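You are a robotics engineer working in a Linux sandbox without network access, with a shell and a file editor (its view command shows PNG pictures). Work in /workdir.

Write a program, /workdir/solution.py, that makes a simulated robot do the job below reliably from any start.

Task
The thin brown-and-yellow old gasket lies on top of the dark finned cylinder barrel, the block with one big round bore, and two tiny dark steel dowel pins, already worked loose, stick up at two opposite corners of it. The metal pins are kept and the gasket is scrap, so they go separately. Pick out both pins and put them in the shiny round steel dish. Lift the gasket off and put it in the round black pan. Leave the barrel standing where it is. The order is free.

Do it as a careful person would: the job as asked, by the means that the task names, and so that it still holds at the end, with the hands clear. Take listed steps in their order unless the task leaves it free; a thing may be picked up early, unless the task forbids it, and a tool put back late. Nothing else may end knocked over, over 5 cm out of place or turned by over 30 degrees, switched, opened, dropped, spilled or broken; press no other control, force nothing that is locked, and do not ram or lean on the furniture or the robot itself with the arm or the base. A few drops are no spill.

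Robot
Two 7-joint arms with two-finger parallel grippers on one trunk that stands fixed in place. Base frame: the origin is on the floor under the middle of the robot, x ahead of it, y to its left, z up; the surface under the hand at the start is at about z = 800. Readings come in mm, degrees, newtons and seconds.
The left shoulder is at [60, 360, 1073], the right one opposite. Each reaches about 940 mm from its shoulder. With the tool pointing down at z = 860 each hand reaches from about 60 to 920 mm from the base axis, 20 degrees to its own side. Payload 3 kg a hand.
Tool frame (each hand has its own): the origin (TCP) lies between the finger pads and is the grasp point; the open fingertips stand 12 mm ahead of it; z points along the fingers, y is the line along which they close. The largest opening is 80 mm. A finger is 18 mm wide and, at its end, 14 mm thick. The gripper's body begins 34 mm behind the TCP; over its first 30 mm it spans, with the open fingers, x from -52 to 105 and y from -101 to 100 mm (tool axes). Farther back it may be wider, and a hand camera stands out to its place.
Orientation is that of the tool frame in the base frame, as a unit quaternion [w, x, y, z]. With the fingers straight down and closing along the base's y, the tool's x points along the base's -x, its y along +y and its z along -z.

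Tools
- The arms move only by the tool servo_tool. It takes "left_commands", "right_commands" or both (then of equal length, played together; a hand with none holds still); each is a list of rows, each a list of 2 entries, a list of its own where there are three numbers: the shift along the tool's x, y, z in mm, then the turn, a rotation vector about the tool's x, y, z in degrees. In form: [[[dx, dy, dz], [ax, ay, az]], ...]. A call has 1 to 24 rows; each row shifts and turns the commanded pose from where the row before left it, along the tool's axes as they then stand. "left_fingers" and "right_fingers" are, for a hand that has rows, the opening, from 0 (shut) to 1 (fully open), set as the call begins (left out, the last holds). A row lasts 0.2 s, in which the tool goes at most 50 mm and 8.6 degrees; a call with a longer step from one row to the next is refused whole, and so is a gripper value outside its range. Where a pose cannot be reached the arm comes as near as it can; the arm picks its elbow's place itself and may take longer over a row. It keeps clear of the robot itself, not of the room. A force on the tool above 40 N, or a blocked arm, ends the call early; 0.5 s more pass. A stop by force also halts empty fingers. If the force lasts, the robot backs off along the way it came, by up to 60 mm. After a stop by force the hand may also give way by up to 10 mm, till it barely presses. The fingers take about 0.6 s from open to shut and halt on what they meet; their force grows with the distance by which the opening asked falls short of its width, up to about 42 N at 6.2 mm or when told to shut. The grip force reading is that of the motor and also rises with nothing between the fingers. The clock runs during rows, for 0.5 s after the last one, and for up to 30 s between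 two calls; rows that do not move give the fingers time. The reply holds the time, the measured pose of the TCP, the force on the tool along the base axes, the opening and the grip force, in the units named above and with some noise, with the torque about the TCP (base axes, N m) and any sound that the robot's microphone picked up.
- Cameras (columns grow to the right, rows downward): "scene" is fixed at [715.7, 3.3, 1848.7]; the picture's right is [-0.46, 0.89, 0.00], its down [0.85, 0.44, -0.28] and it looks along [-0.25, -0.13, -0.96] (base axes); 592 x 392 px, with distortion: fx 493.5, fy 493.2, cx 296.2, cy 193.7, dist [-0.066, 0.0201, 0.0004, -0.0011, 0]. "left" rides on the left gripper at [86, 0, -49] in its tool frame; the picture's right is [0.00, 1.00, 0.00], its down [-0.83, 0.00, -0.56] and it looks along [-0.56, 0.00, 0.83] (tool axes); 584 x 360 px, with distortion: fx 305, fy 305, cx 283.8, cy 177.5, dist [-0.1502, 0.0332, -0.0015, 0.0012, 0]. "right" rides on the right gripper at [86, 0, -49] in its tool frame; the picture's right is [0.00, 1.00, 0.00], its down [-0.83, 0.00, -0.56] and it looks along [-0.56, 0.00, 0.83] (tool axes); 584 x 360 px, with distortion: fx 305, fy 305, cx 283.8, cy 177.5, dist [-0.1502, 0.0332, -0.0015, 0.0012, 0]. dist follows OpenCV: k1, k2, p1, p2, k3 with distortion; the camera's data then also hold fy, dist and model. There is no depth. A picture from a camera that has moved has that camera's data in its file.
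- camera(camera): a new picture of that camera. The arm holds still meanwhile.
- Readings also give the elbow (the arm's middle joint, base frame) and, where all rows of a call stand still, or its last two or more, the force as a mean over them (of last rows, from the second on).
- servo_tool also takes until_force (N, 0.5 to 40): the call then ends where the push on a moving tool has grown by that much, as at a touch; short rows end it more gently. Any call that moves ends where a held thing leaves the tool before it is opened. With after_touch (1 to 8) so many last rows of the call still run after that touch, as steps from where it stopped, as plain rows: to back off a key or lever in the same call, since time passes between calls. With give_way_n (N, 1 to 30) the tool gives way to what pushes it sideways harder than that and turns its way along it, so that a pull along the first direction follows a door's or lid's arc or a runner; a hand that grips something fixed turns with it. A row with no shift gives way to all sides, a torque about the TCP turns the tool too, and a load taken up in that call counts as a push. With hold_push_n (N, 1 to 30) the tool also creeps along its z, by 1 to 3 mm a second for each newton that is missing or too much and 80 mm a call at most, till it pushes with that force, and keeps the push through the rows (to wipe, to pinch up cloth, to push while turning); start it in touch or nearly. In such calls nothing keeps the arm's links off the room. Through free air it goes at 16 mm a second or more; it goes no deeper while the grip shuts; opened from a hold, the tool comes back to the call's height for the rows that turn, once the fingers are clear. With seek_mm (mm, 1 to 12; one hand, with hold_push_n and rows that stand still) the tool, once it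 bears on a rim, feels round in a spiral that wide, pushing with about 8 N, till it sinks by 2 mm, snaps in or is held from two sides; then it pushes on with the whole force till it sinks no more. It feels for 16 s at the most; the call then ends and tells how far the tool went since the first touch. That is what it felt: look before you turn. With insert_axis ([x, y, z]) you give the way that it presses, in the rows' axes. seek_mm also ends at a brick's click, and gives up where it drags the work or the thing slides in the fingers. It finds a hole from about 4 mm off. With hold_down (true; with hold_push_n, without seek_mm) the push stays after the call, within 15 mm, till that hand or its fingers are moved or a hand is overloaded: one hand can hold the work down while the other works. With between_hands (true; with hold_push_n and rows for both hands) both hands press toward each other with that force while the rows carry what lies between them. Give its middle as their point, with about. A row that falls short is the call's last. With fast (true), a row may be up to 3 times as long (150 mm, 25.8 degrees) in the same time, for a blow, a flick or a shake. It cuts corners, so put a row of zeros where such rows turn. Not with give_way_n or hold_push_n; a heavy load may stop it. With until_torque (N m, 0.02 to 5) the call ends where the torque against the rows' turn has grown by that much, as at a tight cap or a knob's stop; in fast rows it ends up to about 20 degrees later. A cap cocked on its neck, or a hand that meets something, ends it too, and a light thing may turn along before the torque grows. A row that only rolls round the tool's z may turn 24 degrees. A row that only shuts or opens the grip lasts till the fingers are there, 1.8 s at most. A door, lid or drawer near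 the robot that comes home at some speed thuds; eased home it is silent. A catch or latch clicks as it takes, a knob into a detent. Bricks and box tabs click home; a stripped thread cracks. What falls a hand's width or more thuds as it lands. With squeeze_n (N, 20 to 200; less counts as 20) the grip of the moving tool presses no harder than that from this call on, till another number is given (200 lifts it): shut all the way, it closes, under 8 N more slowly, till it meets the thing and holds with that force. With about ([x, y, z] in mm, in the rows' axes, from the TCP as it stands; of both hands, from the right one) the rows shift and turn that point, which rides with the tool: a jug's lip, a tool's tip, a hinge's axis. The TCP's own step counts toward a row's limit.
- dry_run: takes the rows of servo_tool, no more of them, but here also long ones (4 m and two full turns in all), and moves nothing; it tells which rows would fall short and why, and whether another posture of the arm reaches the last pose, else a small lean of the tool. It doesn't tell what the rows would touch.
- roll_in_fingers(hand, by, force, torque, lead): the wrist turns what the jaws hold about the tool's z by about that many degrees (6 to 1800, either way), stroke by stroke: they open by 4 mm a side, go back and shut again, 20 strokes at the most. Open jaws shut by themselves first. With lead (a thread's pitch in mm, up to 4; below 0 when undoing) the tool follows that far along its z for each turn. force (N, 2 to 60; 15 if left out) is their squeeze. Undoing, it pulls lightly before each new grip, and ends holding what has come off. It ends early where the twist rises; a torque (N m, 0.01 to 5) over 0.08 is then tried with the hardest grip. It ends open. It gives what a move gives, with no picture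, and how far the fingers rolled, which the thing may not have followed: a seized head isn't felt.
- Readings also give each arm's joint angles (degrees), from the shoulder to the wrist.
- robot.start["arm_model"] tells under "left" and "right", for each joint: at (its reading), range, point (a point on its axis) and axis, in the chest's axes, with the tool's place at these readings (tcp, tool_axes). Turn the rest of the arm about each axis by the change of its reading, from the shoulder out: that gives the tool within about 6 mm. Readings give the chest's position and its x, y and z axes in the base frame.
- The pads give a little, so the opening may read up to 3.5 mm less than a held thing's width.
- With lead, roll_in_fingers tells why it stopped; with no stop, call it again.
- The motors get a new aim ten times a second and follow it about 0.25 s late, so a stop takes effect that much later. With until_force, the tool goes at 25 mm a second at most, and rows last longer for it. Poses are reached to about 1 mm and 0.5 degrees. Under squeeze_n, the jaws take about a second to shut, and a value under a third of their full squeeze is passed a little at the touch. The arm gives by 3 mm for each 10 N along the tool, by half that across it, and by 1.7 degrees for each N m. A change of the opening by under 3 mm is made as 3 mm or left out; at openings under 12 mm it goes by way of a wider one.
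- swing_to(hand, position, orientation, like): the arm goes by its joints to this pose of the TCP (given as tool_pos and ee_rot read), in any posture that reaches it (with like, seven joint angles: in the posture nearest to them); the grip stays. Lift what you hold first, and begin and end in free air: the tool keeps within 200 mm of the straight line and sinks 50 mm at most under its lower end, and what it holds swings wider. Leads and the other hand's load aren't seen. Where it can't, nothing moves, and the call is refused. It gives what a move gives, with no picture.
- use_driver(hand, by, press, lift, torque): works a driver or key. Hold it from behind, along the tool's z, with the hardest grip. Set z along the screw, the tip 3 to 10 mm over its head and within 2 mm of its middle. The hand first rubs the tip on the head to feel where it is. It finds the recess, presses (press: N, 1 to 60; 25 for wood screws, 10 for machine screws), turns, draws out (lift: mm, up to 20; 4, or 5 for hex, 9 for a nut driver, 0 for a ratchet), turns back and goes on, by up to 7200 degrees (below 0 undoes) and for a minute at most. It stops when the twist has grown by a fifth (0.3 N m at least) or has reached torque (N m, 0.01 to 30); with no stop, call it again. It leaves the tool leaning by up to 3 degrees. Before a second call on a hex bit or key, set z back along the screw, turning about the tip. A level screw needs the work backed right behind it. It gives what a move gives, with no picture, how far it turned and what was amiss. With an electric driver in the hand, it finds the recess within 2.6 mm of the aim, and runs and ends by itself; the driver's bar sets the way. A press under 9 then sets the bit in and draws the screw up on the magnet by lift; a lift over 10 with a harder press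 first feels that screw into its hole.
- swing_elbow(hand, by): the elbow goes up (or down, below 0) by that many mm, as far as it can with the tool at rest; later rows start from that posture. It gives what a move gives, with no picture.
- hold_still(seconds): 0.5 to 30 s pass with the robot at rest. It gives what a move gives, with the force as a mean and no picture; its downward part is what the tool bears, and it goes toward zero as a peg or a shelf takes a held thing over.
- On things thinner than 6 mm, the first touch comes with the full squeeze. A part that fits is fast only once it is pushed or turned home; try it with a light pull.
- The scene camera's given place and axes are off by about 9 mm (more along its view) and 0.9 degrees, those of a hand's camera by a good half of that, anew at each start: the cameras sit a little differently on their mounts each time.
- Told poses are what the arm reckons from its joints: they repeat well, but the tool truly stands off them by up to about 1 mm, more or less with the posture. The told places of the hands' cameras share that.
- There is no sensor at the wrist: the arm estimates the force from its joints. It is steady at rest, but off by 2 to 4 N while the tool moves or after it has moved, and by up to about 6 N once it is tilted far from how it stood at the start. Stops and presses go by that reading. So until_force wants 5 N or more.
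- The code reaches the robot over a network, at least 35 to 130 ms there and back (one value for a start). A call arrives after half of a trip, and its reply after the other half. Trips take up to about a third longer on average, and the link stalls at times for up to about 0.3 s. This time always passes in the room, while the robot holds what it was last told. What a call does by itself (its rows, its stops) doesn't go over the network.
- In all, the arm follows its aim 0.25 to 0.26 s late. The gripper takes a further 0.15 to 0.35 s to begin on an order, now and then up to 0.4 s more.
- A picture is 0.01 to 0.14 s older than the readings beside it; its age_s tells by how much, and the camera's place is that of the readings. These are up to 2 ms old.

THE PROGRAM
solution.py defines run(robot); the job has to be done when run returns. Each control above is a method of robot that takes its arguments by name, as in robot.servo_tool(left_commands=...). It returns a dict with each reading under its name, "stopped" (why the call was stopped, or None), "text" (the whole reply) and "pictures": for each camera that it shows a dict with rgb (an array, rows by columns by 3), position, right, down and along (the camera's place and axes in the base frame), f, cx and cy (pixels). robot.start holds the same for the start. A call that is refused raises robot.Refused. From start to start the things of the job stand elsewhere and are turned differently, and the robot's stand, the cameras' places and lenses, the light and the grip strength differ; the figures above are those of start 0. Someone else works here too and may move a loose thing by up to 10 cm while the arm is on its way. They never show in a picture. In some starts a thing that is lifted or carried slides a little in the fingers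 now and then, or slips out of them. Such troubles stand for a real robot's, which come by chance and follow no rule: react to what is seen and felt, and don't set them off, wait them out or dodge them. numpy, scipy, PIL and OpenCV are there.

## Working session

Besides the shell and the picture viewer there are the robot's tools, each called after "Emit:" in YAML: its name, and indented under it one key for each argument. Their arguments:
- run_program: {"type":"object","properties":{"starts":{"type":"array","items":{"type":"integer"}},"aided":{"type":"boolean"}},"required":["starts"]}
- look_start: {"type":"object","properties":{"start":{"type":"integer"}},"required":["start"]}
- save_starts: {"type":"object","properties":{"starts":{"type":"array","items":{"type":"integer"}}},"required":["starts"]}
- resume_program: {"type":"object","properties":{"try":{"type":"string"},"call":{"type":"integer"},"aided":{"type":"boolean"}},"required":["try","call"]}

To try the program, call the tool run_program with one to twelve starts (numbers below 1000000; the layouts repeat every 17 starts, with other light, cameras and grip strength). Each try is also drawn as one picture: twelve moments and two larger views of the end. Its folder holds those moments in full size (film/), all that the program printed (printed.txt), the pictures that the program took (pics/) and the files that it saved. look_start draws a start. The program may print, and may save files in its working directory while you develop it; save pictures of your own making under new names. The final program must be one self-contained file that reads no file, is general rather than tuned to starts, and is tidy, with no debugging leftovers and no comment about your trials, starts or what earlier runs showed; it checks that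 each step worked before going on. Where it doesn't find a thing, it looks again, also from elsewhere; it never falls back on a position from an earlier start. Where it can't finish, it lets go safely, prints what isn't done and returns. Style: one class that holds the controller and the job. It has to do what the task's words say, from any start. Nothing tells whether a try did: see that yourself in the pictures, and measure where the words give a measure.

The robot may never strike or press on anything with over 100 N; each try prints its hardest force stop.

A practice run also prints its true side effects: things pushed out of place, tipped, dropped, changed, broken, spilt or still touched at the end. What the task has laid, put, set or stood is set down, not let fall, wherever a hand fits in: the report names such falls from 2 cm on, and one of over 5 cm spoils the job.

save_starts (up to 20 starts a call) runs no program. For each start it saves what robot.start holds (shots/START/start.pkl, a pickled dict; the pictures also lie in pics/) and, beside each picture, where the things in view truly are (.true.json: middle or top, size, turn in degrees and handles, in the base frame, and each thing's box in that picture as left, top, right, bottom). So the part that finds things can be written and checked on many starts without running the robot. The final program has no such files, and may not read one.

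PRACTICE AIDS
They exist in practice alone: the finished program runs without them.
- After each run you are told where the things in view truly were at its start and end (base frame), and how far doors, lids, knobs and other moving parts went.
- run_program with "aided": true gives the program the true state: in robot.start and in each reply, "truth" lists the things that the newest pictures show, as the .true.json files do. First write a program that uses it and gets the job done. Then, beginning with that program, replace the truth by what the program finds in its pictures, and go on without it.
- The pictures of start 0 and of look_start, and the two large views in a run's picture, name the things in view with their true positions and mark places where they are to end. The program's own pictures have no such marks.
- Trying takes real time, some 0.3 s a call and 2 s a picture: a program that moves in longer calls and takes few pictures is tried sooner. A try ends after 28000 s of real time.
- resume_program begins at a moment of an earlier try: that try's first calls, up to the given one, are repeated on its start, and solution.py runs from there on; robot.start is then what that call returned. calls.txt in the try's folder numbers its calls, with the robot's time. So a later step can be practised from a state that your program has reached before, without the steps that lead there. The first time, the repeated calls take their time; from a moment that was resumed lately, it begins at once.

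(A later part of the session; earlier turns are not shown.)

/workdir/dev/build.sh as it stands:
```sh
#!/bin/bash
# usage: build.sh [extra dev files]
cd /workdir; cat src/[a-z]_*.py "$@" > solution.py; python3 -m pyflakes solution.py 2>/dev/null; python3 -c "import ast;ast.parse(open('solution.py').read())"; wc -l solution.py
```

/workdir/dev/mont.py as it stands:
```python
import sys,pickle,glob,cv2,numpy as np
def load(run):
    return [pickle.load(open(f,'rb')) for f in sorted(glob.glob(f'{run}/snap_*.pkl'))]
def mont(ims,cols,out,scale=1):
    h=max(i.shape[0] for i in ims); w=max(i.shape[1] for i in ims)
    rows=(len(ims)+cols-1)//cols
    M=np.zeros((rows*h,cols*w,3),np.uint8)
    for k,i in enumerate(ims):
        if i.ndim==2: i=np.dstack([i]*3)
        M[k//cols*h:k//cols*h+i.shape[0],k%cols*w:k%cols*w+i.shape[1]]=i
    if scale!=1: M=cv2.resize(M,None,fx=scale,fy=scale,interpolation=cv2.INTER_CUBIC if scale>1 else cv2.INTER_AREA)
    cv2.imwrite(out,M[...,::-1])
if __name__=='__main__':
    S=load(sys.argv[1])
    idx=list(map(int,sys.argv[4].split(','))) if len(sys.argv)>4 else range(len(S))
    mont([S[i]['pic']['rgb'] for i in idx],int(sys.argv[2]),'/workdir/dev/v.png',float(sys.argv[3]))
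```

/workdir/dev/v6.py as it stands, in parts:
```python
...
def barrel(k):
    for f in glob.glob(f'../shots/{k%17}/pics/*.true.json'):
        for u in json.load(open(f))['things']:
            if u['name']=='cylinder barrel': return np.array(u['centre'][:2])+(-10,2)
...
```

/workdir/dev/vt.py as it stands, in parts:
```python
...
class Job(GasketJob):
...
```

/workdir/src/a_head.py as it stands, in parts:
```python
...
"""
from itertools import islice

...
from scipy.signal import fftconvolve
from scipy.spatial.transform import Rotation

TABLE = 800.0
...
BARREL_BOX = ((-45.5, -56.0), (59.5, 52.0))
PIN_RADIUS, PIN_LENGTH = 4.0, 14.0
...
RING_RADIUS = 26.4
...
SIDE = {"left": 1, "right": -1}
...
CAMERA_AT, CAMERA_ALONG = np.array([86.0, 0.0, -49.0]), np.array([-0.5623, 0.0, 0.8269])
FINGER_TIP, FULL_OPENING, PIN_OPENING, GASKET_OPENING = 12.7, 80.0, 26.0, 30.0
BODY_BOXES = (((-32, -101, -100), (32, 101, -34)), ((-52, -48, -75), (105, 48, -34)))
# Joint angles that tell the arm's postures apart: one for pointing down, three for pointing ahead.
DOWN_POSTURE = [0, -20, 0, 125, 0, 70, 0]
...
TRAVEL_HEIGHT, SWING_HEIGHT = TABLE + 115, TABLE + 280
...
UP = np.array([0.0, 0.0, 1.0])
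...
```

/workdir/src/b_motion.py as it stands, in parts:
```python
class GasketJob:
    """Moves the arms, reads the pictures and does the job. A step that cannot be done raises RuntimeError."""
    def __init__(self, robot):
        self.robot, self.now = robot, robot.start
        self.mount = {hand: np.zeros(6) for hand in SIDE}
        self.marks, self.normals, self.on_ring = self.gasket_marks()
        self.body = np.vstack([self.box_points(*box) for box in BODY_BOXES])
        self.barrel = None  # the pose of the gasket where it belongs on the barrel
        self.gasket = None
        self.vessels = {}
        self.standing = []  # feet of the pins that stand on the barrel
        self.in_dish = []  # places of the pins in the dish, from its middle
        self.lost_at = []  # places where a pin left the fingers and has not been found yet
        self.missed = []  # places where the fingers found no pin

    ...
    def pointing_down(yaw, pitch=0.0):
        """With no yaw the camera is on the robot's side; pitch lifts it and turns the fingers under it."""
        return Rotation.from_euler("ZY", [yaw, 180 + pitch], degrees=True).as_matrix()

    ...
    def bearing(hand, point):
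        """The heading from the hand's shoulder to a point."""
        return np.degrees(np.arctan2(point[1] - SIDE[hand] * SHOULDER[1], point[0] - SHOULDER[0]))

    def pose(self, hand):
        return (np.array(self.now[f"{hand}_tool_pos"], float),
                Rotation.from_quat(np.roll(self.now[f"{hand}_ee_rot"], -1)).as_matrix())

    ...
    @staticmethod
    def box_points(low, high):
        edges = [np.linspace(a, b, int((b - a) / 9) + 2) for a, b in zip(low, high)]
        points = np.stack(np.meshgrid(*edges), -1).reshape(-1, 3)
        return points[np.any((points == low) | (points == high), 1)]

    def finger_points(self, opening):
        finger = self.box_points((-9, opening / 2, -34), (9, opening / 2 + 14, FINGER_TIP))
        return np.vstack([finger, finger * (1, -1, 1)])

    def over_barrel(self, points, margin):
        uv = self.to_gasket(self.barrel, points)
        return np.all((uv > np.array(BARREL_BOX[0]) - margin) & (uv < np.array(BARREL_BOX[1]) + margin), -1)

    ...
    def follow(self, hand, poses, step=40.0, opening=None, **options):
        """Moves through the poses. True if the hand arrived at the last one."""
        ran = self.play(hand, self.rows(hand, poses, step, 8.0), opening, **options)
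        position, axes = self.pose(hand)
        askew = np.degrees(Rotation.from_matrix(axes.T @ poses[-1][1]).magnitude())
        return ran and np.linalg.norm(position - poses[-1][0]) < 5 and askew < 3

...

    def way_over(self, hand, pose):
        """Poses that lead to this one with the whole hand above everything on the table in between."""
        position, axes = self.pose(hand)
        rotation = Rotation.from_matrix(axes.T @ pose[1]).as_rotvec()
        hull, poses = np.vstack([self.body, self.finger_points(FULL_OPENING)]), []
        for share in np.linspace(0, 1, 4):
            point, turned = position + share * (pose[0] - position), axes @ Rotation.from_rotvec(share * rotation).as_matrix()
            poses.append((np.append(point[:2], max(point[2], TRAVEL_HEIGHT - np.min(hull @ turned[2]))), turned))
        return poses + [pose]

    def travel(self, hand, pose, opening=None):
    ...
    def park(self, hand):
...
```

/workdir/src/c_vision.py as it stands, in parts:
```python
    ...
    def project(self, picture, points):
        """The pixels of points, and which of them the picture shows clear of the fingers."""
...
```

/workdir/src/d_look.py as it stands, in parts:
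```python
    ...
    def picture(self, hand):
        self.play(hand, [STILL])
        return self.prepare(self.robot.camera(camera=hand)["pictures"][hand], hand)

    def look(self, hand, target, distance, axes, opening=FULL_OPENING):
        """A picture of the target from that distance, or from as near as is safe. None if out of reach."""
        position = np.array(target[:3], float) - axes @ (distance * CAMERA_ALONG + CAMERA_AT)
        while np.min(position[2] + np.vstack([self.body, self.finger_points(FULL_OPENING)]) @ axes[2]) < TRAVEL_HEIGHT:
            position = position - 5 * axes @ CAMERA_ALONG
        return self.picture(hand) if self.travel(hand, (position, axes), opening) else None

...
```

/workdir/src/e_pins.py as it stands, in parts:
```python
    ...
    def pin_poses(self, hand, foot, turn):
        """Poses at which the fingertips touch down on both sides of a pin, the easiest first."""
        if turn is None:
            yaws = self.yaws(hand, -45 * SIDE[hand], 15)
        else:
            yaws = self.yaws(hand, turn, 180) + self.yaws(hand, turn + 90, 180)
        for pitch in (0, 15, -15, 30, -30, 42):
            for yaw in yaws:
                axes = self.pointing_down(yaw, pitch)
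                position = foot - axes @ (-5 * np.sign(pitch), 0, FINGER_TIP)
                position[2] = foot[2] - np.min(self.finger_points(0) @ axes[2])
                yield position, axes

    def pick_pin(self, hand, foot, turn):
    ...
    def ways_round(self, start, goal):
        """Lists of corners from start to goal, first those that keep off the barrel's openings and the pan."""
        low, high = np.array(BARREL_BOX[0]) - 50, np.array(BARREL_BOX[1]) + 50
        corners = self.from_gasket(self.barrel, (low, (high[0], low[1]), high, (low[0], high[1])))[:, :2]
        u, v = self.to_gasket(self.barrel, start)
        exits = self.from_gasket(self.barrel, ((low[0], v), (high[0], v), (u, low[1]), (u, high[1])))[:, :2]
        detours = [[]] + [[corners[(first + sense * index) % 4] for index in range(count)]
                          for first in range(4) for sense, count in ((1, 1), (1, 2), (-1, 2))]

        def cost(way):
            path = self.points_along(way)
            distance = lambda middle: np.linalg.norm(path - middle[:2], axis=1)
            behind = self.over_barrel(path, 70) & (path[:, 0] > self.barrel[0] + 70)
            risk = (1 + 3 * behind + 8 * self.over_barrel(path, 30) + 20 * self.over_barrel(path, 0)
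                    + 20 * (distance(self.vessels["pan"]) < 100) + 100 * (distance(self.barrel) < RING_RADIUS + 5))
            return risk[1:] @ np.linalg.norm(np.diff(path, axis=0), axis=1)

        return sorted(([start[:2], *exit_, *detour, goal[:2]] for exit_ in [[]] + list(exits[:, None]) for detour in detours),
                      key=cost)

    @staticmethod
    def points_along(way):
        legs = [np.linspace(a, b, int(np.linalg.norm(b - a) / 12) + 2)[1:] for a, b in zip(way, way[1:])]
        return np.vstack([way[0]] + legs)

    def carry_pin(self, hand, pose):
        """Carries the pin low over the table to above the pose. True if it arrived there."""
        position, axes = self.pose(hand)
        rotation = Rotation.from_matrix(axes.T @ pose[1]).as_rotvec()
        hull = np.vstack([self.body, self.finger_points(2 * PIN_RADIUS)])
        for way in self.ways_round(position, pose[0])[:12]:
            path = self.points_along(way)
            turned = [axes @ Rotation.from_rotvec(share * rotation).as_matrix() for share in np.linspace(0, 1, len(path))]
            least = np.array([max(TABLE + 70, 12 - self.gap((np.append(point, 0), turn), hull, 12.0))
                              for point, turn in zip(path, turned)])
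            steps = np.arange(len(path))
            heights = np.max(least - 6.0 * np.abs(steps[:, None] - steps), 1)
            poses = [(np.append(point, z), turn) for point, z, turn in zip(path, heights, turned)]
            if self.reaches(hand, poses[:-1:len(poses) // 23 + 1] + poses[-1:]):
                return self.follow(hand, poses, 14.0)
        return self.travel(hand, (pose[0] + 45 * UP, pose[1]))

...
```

View /workdir/v.png

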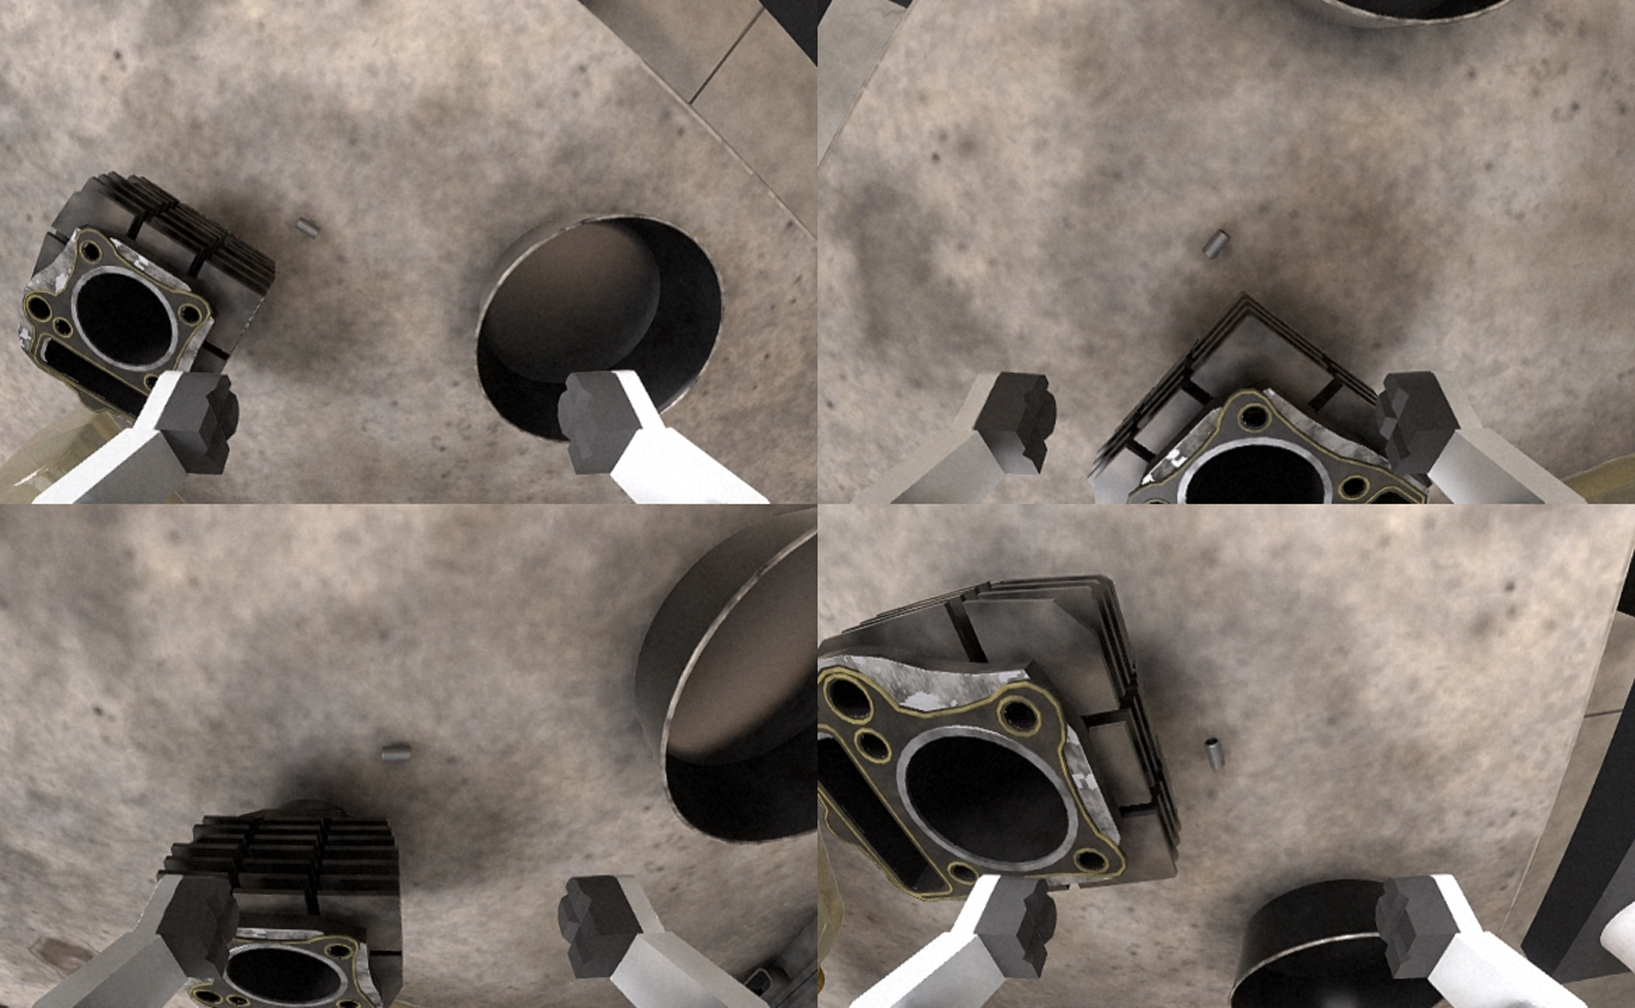

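```bash
cd /workdir; for r in runs/01[1-9]_*; do if [ -f $r/log.txt ] && grep -q "left the" $r/log.txt; then echo == $r; grep -B3 -A0 "left the" $r/log.txt | cut -c1-170; grep "< stray_pin (" $r/log.txt | head -3; grep -m1 calibrate $r/log.txt; fi; done
cat > /tmp/a.py <<'E'
exec(open('/workdir/dev/vt.py').read())
import json
for s in range(17):
    fs=glob.glob(f'/workdir/shots/{s}/pics/*scene*.true.json')
    if not fs: continue
    t=json.load(open(fs[0])); t=t.get('things',t) if isinstance(t,dict) else t
    print(s,[(u['name'][:14],[int(x) for x in u.get('centre',u.get('top',[0,0,0]))][:2],[int(x) for x in u.get('size',[])]) for u in t if 'pin' not in u['name'] and 'gasket' not in u['name']])
E
python3 /tmp/a.py
```

```text
== runs/017_start14
    > dish_pose right
    < dish_pose ([642.0, -364.2, 826.7],z[0.0, 0.0, -1.0])
    > carry_pin right ([642.0, -364.2, 826.7],z[0.0, 0.0, -1.0])
      follow right ([642.0, -364.2, 870.0],z[0.0, 0.0, -1.0]) 14.00 -> False | t106.9 p[535.0, -77.9, 869.3] F[-0.1, 0.9, 1.9] w0.0 stopped in row 6 (right hand): the hel
    < stray_pin (2.30,[536.5, -58.9, 800.0],None)
    < stray_pin (2.31,[443.0, -46.9, 800.0],None)
        calibrate  -> ([630.9, -0.5, 890.2, -0.1],0.90) mount [0.3, -3.9, 4.6, 0.4, -0.0, 0.0]
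== runs/017_start8
    > dish_pose right
    < dish_pose ([696.0, -326.9, 826.7],z[0.0, 0.0, -1.0])
    > carry_pin right ([696.0, -326.9, 826.7],z[0.0, 0.0, -1.0])
      follow right ([696.0, -326.9, 870.0],z[0.0, 0.0, -1.0]) 14.00 -> False | t177.6 p[516.9, -140.0, 869.2] F[2.1, 0.9, 0.6] w0.0 stopped in row 24 (right hand): the he
    < stray_pin (1.12,[515.9, -146.0, 800.0],60)
        calibrate  -> ([580.4, 0.1, 889.9, 0.1],0.86) mount [4.2, 1.7, -3.1, 0.2, 0.3, 0.2]
== runs/018_start22
    > dish_pose right
    < dish_pose ([726.0, -368.3, 826.7],z[0.0, 0.0, -1.0])
    > carry_pin right ([726.0, -368.3, 826.7],z[0.0, 0.0, -1.0])
      follow right ([726.0, -368.3, 870.0],z[0.0, 0.0, -1.0]) 14.00 -> False | t110.4 p[435.0, -63.5, 870.1] F[0.2, 1.5, -0.9] w0.0  the held thing left the tool;  q[16, 
    < stray_pin (2.39,[435.5, -55.0, 800.0],None)
        calibrate  -> ([530.4, -50.2, 890.3, -0.1],0.90) mount [-1.5, -0.4, 4.5, 0.4, -0.3, -0.1]
== runs/019_start30
    > dish_pose right ()
    < dish_pose ([464.0, -382.4, 826.7],z[0.0, -0.0, -1.0])
    > carry_pin right ([464.0, -382.4, 826.7],z[0.0, -0.0, -1.0])
      follow right ([464.0, -382.4, 870.0],z[0.0, -0.0, -1.0]) 14.00 -> False | t69.6 p[453.2, -379.3, 870.4] F[0.1, 0.1, 1.4] w0.6  the held thing left the tool;  q[-7, 
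        calibrate  -> ([529.5, 49.8, 889.8, 0.1],0.92) mount [-2.0, -2.2, 7.3, 0.5, -0.2, -0.0]
== runs/019_start35
    > dish_pose right ([-29.8, 1.5, -0.0])
    < dish_pose ([498.0, -412.2, 826.7],z[0.0, -0.0, -1.0])
    > carry_pin right ([498.0, -412.2, 826.7],z[0.0, -0.0, -1.0])
      follow right ([498.0, -412.2, 870.0],z[0.0, -0.0, -1.0]) 14.00 -> False | t90.1 p[499.7, 52.0, 871.2] F[1.1, -1.2, 1.1] w0.8  the held thing left the tool;  q[29, 2
    < stray_pin (1.13,[519.2, 0.5, 800.0],90)
    < stray_pin (1.19,[519.7, 0.0, 800.0],90)
        calibrate  -> ([579.6, -50.4, 889.8, 0.4],0.91) mount [0.2, 3.4, -0.2, 0.3, -0.0, 0.0]
0 [('steel parts di', [684, -271], [150, 146, 42]), ('drain pan', [493, 160], [152, 148, 53]), ('cylinder barre', [540, -2], [108, 111, 88]), ('petrol bottle', [782, 79], [86, 86, 263])]
1 [('steel parts di', [496, -413], [150, 146, 42]), ('drain pan', [466, 173], [152, 148, 53]), ('air filter box', [734, 438], [208, 177, 86]), ('bottle cap', [897, 138], [34, 34, 16]), ('petrol bottle', [832, 29], [86, 86, 263]), ('cylinder barre', [590, -52], [108, 111, 88]), ('pliers', [920, 320], [188, 40, 16])]
2 [('steel parts di', [764, -143], [150, 146, 42]), ('drain pan', [480, 287], [152, 148, 53]), ('cylinder barre', [540, 98], [108, 111, 88])]
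3 [('steel parts di', [517, -349], [150, 146, 42]), ('drain pan', [595, 124], [152, 148, 53]), ('cylinder barre', [690, -52], [108, 111, 88]), ('air filter box', [834, 438], [208, 177, 86])]
4 [('steel parts di', [602, -268], [150, 146, 42]), ('drain pan', [444, 283], [152, 148, 53]), ('cylinder barre', [490, 48], [108, 111, 88]), ('petrol bottle', [732, 129], [86, 86, 263]), ('bottle cap', [797, 238], [34, 34, 16]), ('air filter box', [634, 538], [208, 177, 86]), ('pliers', [820, 420], [188, 40, 16])]
5 [('steel parts di', [702, -373], [150, 146, 42]), ('drain pan', [464, 414], [152, 148, 53]), ('air filter box', [684, 438], [208, 177, 86]), ('bottle cap', [847, 138], [34, 34, 16]), ('pliers', [870, 320], [188, 40, 16]), ('petrol bottle', [782, 29], [86, 86, 263]), ('pressure plate', [634, 545], [56, 56, 24]), ('cylinder barre', [540, -52], [108, 111, 88]), ('clutch hub', [712, 541], [72, 70, 20]), ('pipe-handled h', [796, 505], [215, 66, 26])]
6 [('steel parts di', [867, -371], [150, 146, 42]), ('drain pan', [489, 176], [152, 148, 53]), ('cylinder barre', [690, -2], [108, 111, 88]), ('petrol bottle', [932, 79], [86, 86, 263])]
7 [('steel parts di', [534, -230], [150, 146, 42]), ('drain pan', [471, 220], [152, 148, 53]), ('cylinder barre', [640, -52], [108, 111, 88]), ('air filter box', [784, 438], [208, 177, 86])]
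8 [('steel parts di', [671, -324], [150, 146, 42]), ('drain pan', [502, 372], [152, 148, 53]), ('cylinder barre', [590, -2], [108, 111, 88]), ('air filter box', [734, 488], [208, 177, 86])]
9 [('steel parts di', [797, -366], [150, 146, 42]), ('drain pan', [545, 305], [152, 148, 53]), ('cylinder barre', [640, -52], [108, 111, 88])]
10 [('steel parts di', [747, -310], [150, 146, 42]), ('drain pan', [494, 119], [152, 148, 53]), ('cylinder barre', [640, -102], [108, 111, 88]), ('air filter box', [784, 388], [208, 177, 86])]
11 [('steel parts di', [753, -289], [150, 146, 42]), ('drain pan', [519, 220], [152, 148, 53]), ('cylinder barre', [690, -2], [108, 111, 88])]
12 [('steel parts di', [392, -216], [150, 146, 42]), ('drain pan', [490, 198], [152, 148, 53]), ('cylinder barre', [540, -2], [108, 111, 88]), ('air filter box', [684, 488], [208, 177, 86])]
13 [('steel parts di', [492, -384], [150, 146, 42]), ('drain pan', [395, 318], [152, 148, 53]), ('cylinder barre', [540, 48], [108, 111, 88]), ('petrol bottle', [782, 129], [86, 86, 263]), ('bottle cap', [847, 238], [34, 34, 16])]
14 [('steel parts di', [614, -366], [150, 146, 42]), ('drain pan', [435, 287], [152, 148, 53]), ('cylinder barre', [640, -2], [108, 111, 88])]
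15 [('steel parts di', [456, -62], [150, 146, 42]), ('drain pan', [511, 239], [152, 148, 53]), ('cylinder barre', [640, -2], [108, 111, 88])]
16 [('steel parts di', [453, -293], [150, 146, 42]), ('drain pan', [524, 442], [152, 148, 53]), ('cylinder barre', [640, 48], [108, 111, 88]), ('petrol bottle', [882, 129], [86, 86, 263])]
```

View /workdir/runs/019_start35/film.png

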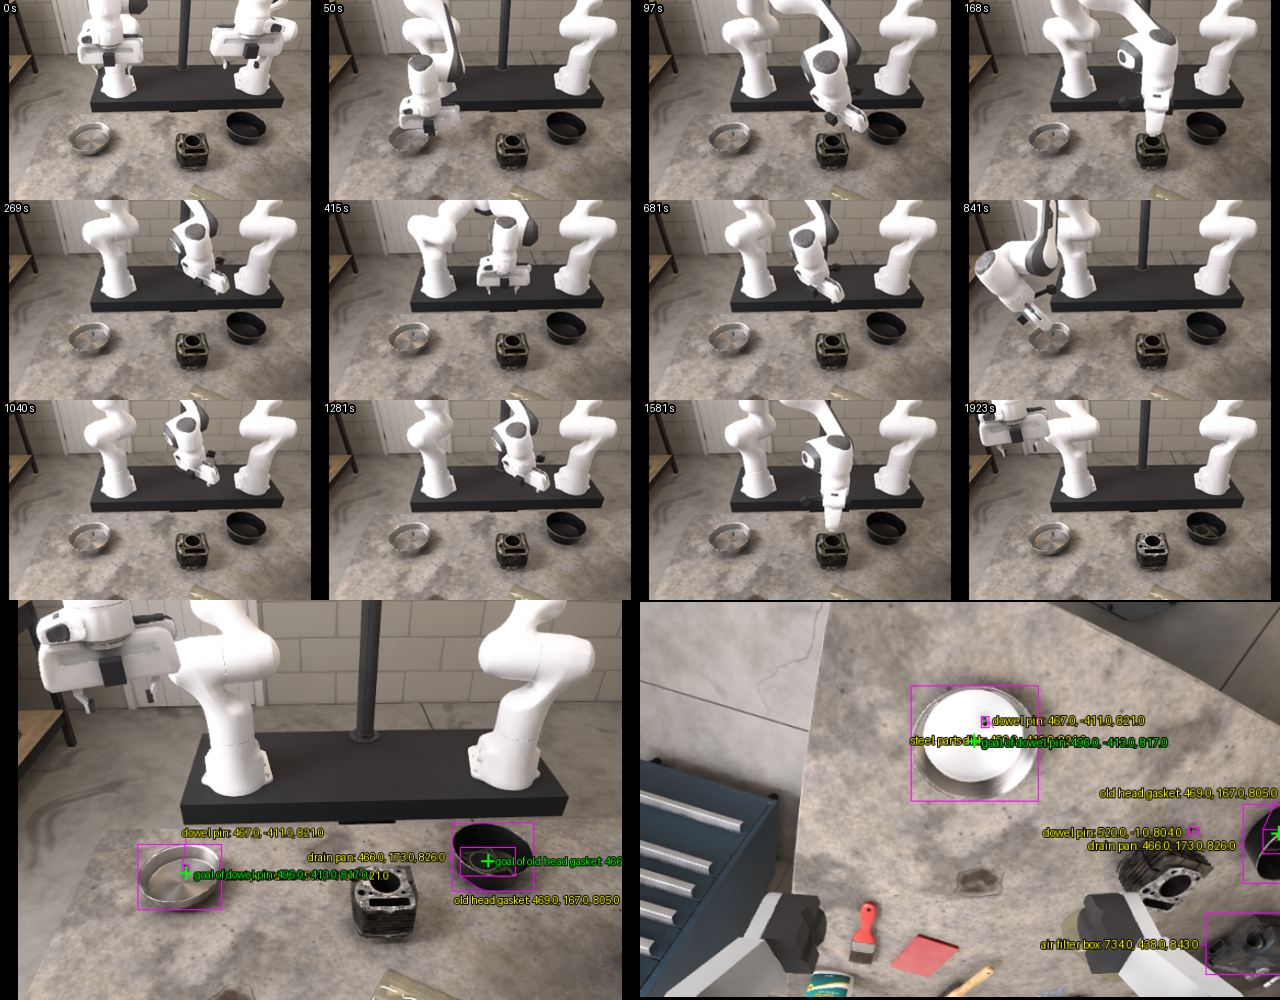

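```bash
cd /workdir; python3 -c "
from PIL import Image
import glob
fs=['runs/019_start35/film/03_168s.png','runs/019_start35/film/10_1581s.png','runs/019_start35/film/07_841s.png']
ims=[Image.open(f) for f in fs]; print(ims[0].size)
W,H=ims[0].size
out=Image.new('RGB',(1500,600))
for i,(im,c) in enumerate(zip(ims,[(0.6,0.55),(0.58,0.55),(0.2,0.5)])):
    x,y=c[0]*W,c[1]*H; s=H*0.25
    out.paste(im.crop((int(x-s*5/6),int(y-s),int(x+s*5/6),int(y+s))).resize((500,600),Image.LANCZOS),(500*i,0))
out.save('v.png')"; ls dev runs | head -120
```

```text
(640, 400)
dev:
base.py
build.sh
e1.py
e10.py
e11.py
e12.py
e2.py
e3.py
e4.py
e5.py
e6.py
e7.py
e8.py
e9.py
fused.npy
geo.py
gm.py
k2.py
k3.py
kin.py
m0.npy
m0.png
m12.png
m16.png
m4.png
m8.png
mont.py
mounts.pkl
rows.pkl
s1.py
sum.sh
t1.py
t2.py
t3.py
trace.py
truth.py
v.png
v1.py
v2.py
v3.py
v4.py
v5.py
v6.py
vt.py

runs:
002_start0
003_start0
004_start0
005_start0
006_start0
006_start3
006_start4
007_start0
008_start0
009_start0
010_start1
010_start15
010_start2
010_start5
010_start6
010_start7
011_start10
011_start11
011_start12
011_start13
011_start14
011_start16
011_start2
011_start3
011_start5
011_start6
011_start8
011_start9
012_start2
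013_start13
014_start13
015_start0
015_start10
015_start13
015_start15
015_start2
015_start3
015_start4
015_start7
016_start0
016_start1
017_start1
017_start14
017_start15
017_start2
017_start6
017_start8
018_start20
018_start21
018_start22
018_start23
018_start24
018_start26
019_start27
019_start28
019_start29
019_start30
019_start33
019_start35
019_start40
019_start42
```

View /workdir/v.png

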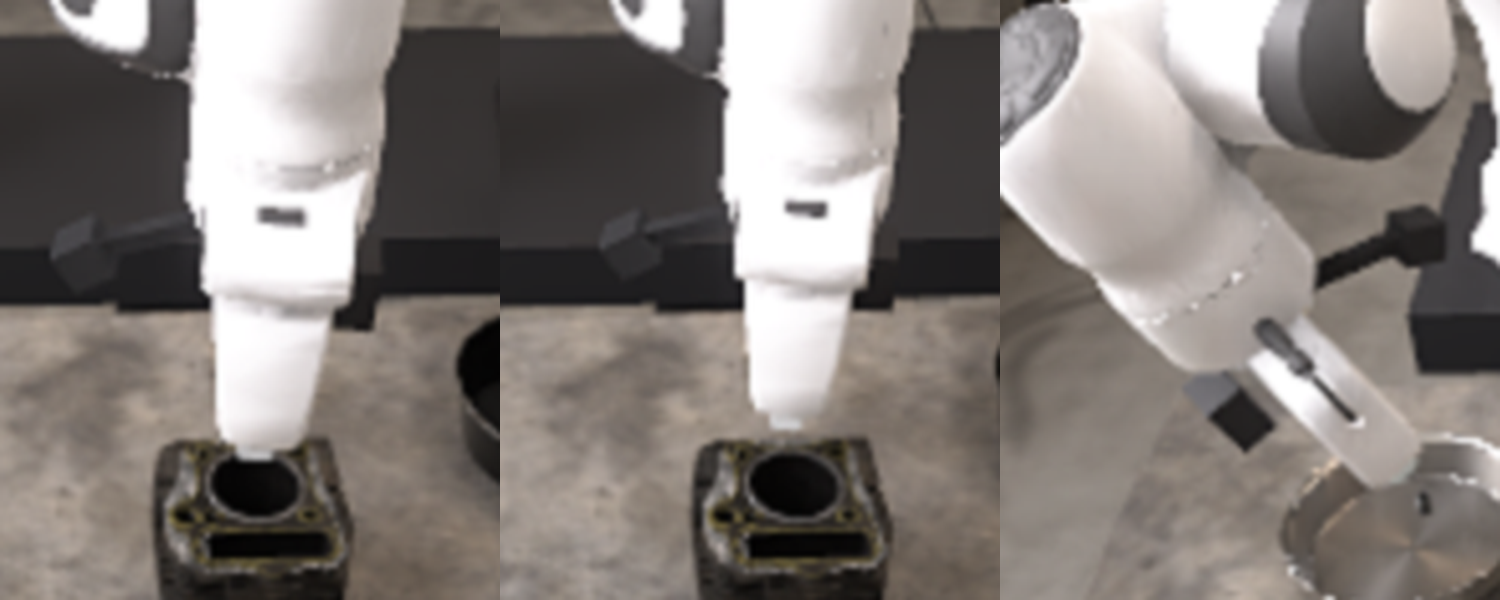

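```bash
cd /workdir; cat > dev/e13.py <<'E'

def run(robot):
    import pickle
    J = GasketJob(robot); out = []
    J.park("left")
    J.follow("right", [(np.array([500., -60, 1060]), J.pointing_down(0))], opening=26)
    axes = J.pointing_down(-90, -45)
    tgt = np.array([500., -60, 1110])
    pos = tgt - axes @ (330 * CAMERA_ALONG + CAMERA_AT)
    print(pos, J.follow("left", [(pos + 60 * UP, axes), (pos, axes)], opening=80), J.pose("left"))
    for yaw in (0, 45, 90, -45, -90):
        print(J.follow("right", [(np.array([500., -60, 1060]), J.pointing_down(yaw))]))
        p = J.picture("left"); out.append((p, J.pose("right")))
    pickle.dump(out, open("hand.pkl", "wb"))
E
dev/build.sh dev/e13.py
```

```text
998 solution.py
```

Emit:
run_program:
  starts: [2]

```text
start 2: the program ran to its end; ended at 22 s after 19 calls; force stops 0; side effects: none; picture: runs/020_start2/film.png
truly, at the start (base frame, mm): dowel pin middle [545.0, 70.0, 896.0], turned -90.0 degrees; steel parts dish middle [764.0, -143.0, 821.0], turned 118.0 degrees; dowel pin middle [515.0, 130.0, 896.0], turned -90.0 degrees; old head gasket middle [545.0, 94.0, 889.0], turned -90.0 degrees; drain pan middle [480.0, 287.0, 826.0], turned 134.0 degrees; cylinder barrel middle [540.0, 98.0, 844.0], turned -90.0 degrees
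truly, at the end (base frame, mm): steel parts dish middle [764.0, -143.0, 821.0], turned 118.0 degrees; old head gasket middle [545.0, 94.0, 889.0], turned -90.0 degrees; drain pan middle [480.0, 287.0, 826.0], turned 134.0 degrees; cylinder barrel middle [540.0, 98.0, 844.0], turned -90.0 degrees; petrol bottle middle [782.0, 179.0, 843.0], turned 149.0 degrees
[ 500.          168.70378888 1197.90610082] True (array([ 500.1,  169. , 1198.6]), array([[ 2.93710746e-03,  9.99989989e-01,  3.37557135e-03],
       [ 7.04837718e-01,  3.24343155e-04, -7.09368512e-01],
       [-7.09362506e-01,  4.46272156e-03, -7.04829710e-01]]))
True
True
True
True
True
```

```bash
cd /workdir; dev/build.sh; cat > /tmp/a.py <<'E'
exec(open('/workdir/dev/vt.py').read())
J=Job(); D=pickle.load(open('runs/020_start2/hand.pkl','rb'))
ims=[]
boxes=BODY_BOXES+(((-9,13,-34),(9,27,12.7)),((-9,-27,-34),(9,-13,12.7)))
if len(sys.argv)>1: boxes=eval(sys.argv[1])+boxes[-2:]
S=3
for p,(pos,ax) in D:
    im=cv2.resize(np.ascontiguousarray(p['rgb']),None,fx=S,fy=S,interpolation=cv2.INTER_CUBIC)
    for lo,hi in boxes:
        c=np.array([[x,y,z] for x in (lo[0],hi[0]) for y in (lo[1],hi[1]) for z in (lo[2],hi[2])],float)
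        u,v,_=J.project(p,pos+c@ax.T); u=(u+.5)*S-.5; v=(v+.5)*S-.5
        for i in range(8):
            for b in (1,2,4):
                if not i&b: cv2.line(im,(int(u[i]),int(v[i])),(int(u[i|b]),int(v[i|b])),(255,0,0),1)
    ims.append(im[250:800,480:1250])
mont([ims[i] for i in (0,1,2,4)],2,'v.png',1)
E
python3 /tmp/a.py
```

```text
984 solution.py
```

View /workdir/v.png

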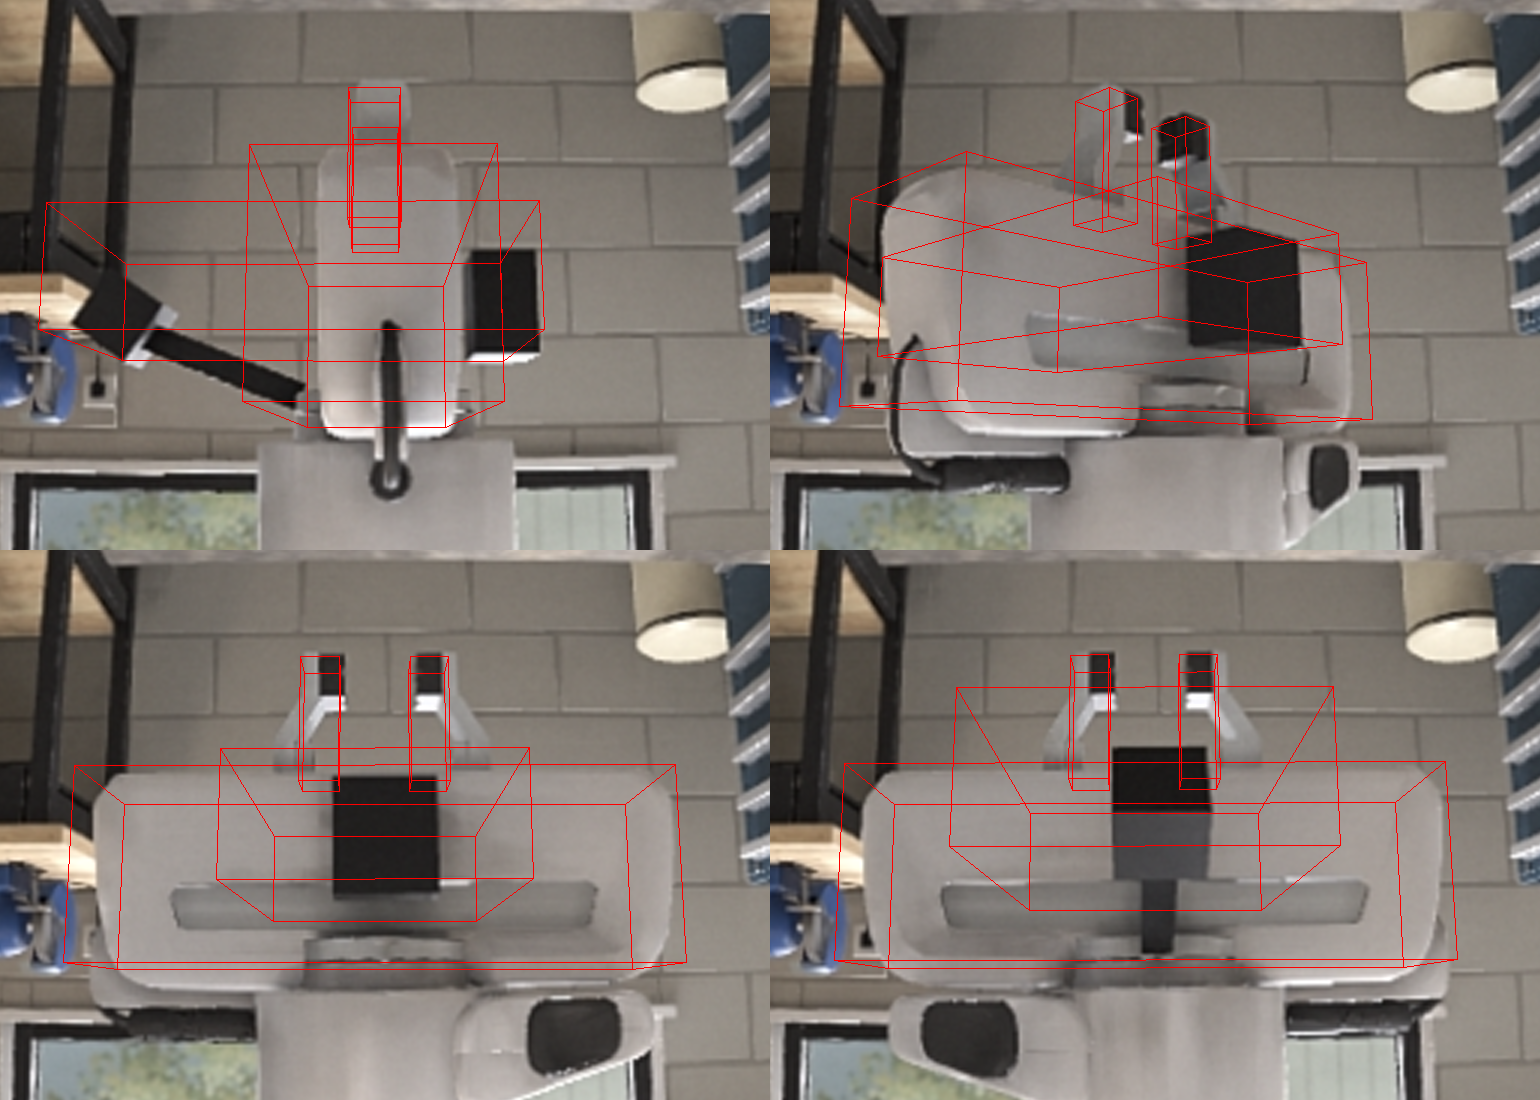

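```bash
cd /workdir; cp -r src /tmp/src_019; python3 - <<'E'
import re
def sub(f,a,b):
    s=open(f).read(); assert s.count(a)==1,(f,a,s.count(a)); open(f,'w').write(s.replace(a,b))
H='src/a_head.py'; M='src/b_motion.py'; P='src/e_pins.py'
sub(H,'''BODY_BOXES = (((-32, -101, -100), (32, 101, -34)), ((-52, -48, -75), (105, 48, -34)))
''','''# Parts of the hand as (half width along y, outline in x and z): body, wrist, side box, camera on its stalk.
HAND_PARTS = ((101, ((-32, -100), (-22, -34), (22, -34), (32, -100))),
              (46, ((-46, -150), (-46, -100), (46, -100), (46, -150))),
              (19, ((-53, -78), (-53, -39), (-22, -39))),
              (16, ((30, -83), (73, -61), (73, -53), (96, -37), (107, -55), (85, -72))))
FINGER_OUTLINE = ((0, -5), (0, FINGER_TIP), (14, FINGER_TIP), (14, -5), (27, -34))
''')
sub(H,'import Rotation','import Rotation, Slerp')
sub(M,'np.vstack([self.box_points(*box) for box in BODY_BOXES])','np.vstack([self.prism(*part) for part in HAND_PARTS])')
sub(M,'''    def box_points(low, high):
        edges = [np.linspace(a, b, int((b - a) / 9) + 2) for a, b in zip(low, high)]
        points = np.stack(np.meshgrid(*edges), -1).reshape(-1, 3)
        return points[np.any((points == low) | (points == high), 1)]

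    def finger_points(self, opening):
        finger = self.box_points((-9, opening / 2, -34), (9, opening / 2 + 14, FINGER_TIP))
''','''    def points_along(corners, spacing):
        corners = np.array(corners, float)
        legs = [np.linspace(a, b, int(np.linalg.norm(b - a) / spacing) + 2)[1:] for a, b in zip(corners, corners[1:])]
        return np.vstack([corners[0]] + legs)

    def prism(self, half_width, outline):
        return np.array([(x, y, z) for x, z in self.points_along(outline, 7)
                         for y in np.linspace(-half_width, half_width, half_width // 4 + 2)])

    def finger_points(self, opening):
        finger = self.prism(9, FINGER_OUTLINE)[:, (1, 0, 2)] + (0, opening / 2, 0)
''')
sub(M,'''    def way_over(self, hand, pose):
        """Poses that lead to this one with the whole hand above everything on the table in between."""
        position, axes = self.pose(hand)
        rotation = Rotation.from_matrix(axes.T @ pose[1]).as_rotvec()
        hull, poses = np.vstack([self.body, self.finger_points(FULL_OPENING)]), []
        for share in np.linspace(0, 1, 4):
            point, turned = position + share * (pose[0] - position), axes @ Rotation.from_rotvec(share * rotation).as_matrix()
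            poses.append((np.append(point[:2], max(point[2], TRAVEL_HEIGHT - np.min(hull @ turned[2]))), turned))
        return poses + [pose]
''','''    def turning(self, hand, pose, count):
        """So many axes from the hand's to those of a pose. A wide turn goes by the middle of the wrist's range."""
        stages = [self.pose(hand)[1], pose[1]]
        if Rotation.from_matrix(stages[0].T @ stages[1]).magnitude() > np.radians(100):
            stages.insert(1, self.pointing_down(self.bearing(hand, pose[0])))
        return Slerp(np.linspace(0, 1, len(stages)), Rotation.from_matrix(stages))(np.linspace(0, 1, count)).as_matrix()

    def safe_height(self, axes):
        """The height of the TCP at which the whole hand passes over everything on the table."""
        return TRAVEL_HEIGHT - np.min(np.vstack([self.body, self.finger_points(FULL_OPENING)]) @ axes[2])

    def way_over(self, hand, pose):
        """Poses that lead to this one at a safe height."""
        stages = zip(np.linspace(self.pose(hand)[0], pose[0], 5), self.turning(hand, pose, 5))
        return [(np.append(point[:2], max(point[2], self.safe_height(axes))), axes) for point, axes in stages] + [pose]
''')
sub('src/d_look.py','''        while np.min(position[2] + np.vstack([self.body, self.finger_points(FULL_OPENING)]) @ axes[2]) < TRAVEL_HEIGHT:
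            position = position - 5 * axes @ CAMERA_ALONG
''','''        sight = axes @ CAMERA_ALONG
        position += sight * max(self.safe_height(axes) - position[2], 0) / sight[2]
''')
sub(P,'''        if turn is None:
            yaws = self.yaws(hand, -45 * SIDE[hand], 15)
        else:
            yaws = self.yaws(hand, turn, 180) + self.yaws(hand, turn + 90, 180)
        for pitch in (0, 15, -15, 30, -30, 42):
            for yaw in yaws:
                axes = self.pointing_down(yaw, pitch)
                position = foot - axes @ (-5 * np.sign(pitch), 0, FINGER_TIP)
                position[2] = foot[2] - np.min(self.finger_points(0) @ axes[2])
                yield position, axes
''','''        def effort(choice):
            yaw, pitch = choice
            strain = abs((yaw - self.bearing(hand, foot) + 180) % 360 - 180)
            askew = 0 if turn is None else min(2 * abs((yaw - turn + 90) % 180 - 90), 15 + 2 * abs((yaw - turn) % 180 - 90))
            return 0.15 * strain + askew + abs(pitch)

        fingers = self.finger_points(0)
        for yaw, pitch in sorted(product(range(0, 360, 15), (0, 12, -12, 22, -22, 30, 36, 42)), key=effort):
            axes = self.pointing_down(yaw, pitch)
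            position = foot - axes @ (-np.clip(pitch / 3, -7, 7), 0, FINGER_TIP)
            position[2] = foot[2] - np.min(fingers @ axes[2])
            yield position, axes
''')
sub(H,'import islice','import islice, product')
sub(P,'''        low, high = np.array(BARREL_BOX[0]) - 50, np.array(BARREL_BOX[1]) + 50
''','''        low, high = np.array(BARREL_BOX[0]) - 85, np.array(BARREL_BOX[1]) + 85
''')
sub(P,'path = self.points_along(way)\n            distance','path = self.points_along(way, 6)\n            distance')
sub(P,'''            behind = self.over_barrel(path, 70) & (path[:, 0] > self.barrel[0] + 70)
            risk = (1 + 3 * behind + 8 * self.over_barrel(path, 30) + 20 * self.over_barrel(path, 0)
                    + 20 * (distance(self.vessels["pan"]) < 100) + 100 * (distance(self.barrel) < RING_RADIUS + 5))
''','''            behind = self.over_barrel(path, 100) & (path[:, 0] > self.barrel[0] + 70)
            risk = (1 + 3 * behind + sum(4 * self.over_barrel(path, margin) for margin in (0, 10, 20, 40, 60))
                    + 10 * (distance(self.vessels["pan"]) < 110) + 100 * (distance(self.barrel) < RING_RADIUS + 5))
''')
sub(P,'''    @staticmethod
    def points_along(way):
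        legs = [np.linspace(a, b, int(np.linalg.norm(b - a) / 12) + 2)[1:] for a, b in zip(way, way[1:])]
        return np.vstack([way[0]] + legs)

''','')
sub(P,'''        position, axes = self.pose(hand)
        rotation = Rotation.from_matrix(axes.T @ pose[1]).as_rotvec()
        hull = np.vstack([self.body, self.finger_points(2 * PIN_RADIUS)])
        for way in self.ways_round(position, pose[0])[:12]:
            path = self.points_along(way)
            turned = [axes @ Rotation.from_rotvec(share * rotation).as_matrix() for share in np.linspace(0, 1, len(path))]
            least = np.array([max(TABLE + 70, 12''','''        hull = np.vstack([self.body, self.finger_points(2 * PIN_RADIUS)])
        for way in self.ways_round(self.pose(hand)[0], pose[0])[:20]:
            path = self.points_along(way, 12)
            turned = self.turning(hand, pose, len(path))
            least = np.array([max(TABLE + 50, 12''')
E
cat > /tmp/a.py <<'E'
exec(open('/workdir/dev/vt.py').read())
J=Job(); D=pickle.load(open('runs/020_start2/hand.pkl','rb'))
ims=[];S=3
pts=np.vstack([J.body,J.finger_points(26)]); print(len(pts))
for p,(pos,ax) in D:
    im=cv2.resize(np.ascontiguousarray(p['rgb']),None,fx=S,fy=S,interpolation=cv2.INTER_CUBIC)
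    u,v,_=J.project(p,pos+pts@ax.T); u=(u+.5)*S-.5; v=(v+.5)*S-.5
    for a,b in zip(u,v): cv2.circle(im,(int(a),int(b)),1,(255,0,0),-1)
    ims.append(im[280:800,480:1250])
mont([ims[i] for i in (0,2)],2,'v.png',1)
E
python3 /tmp/a.py
```

```text
1489
```

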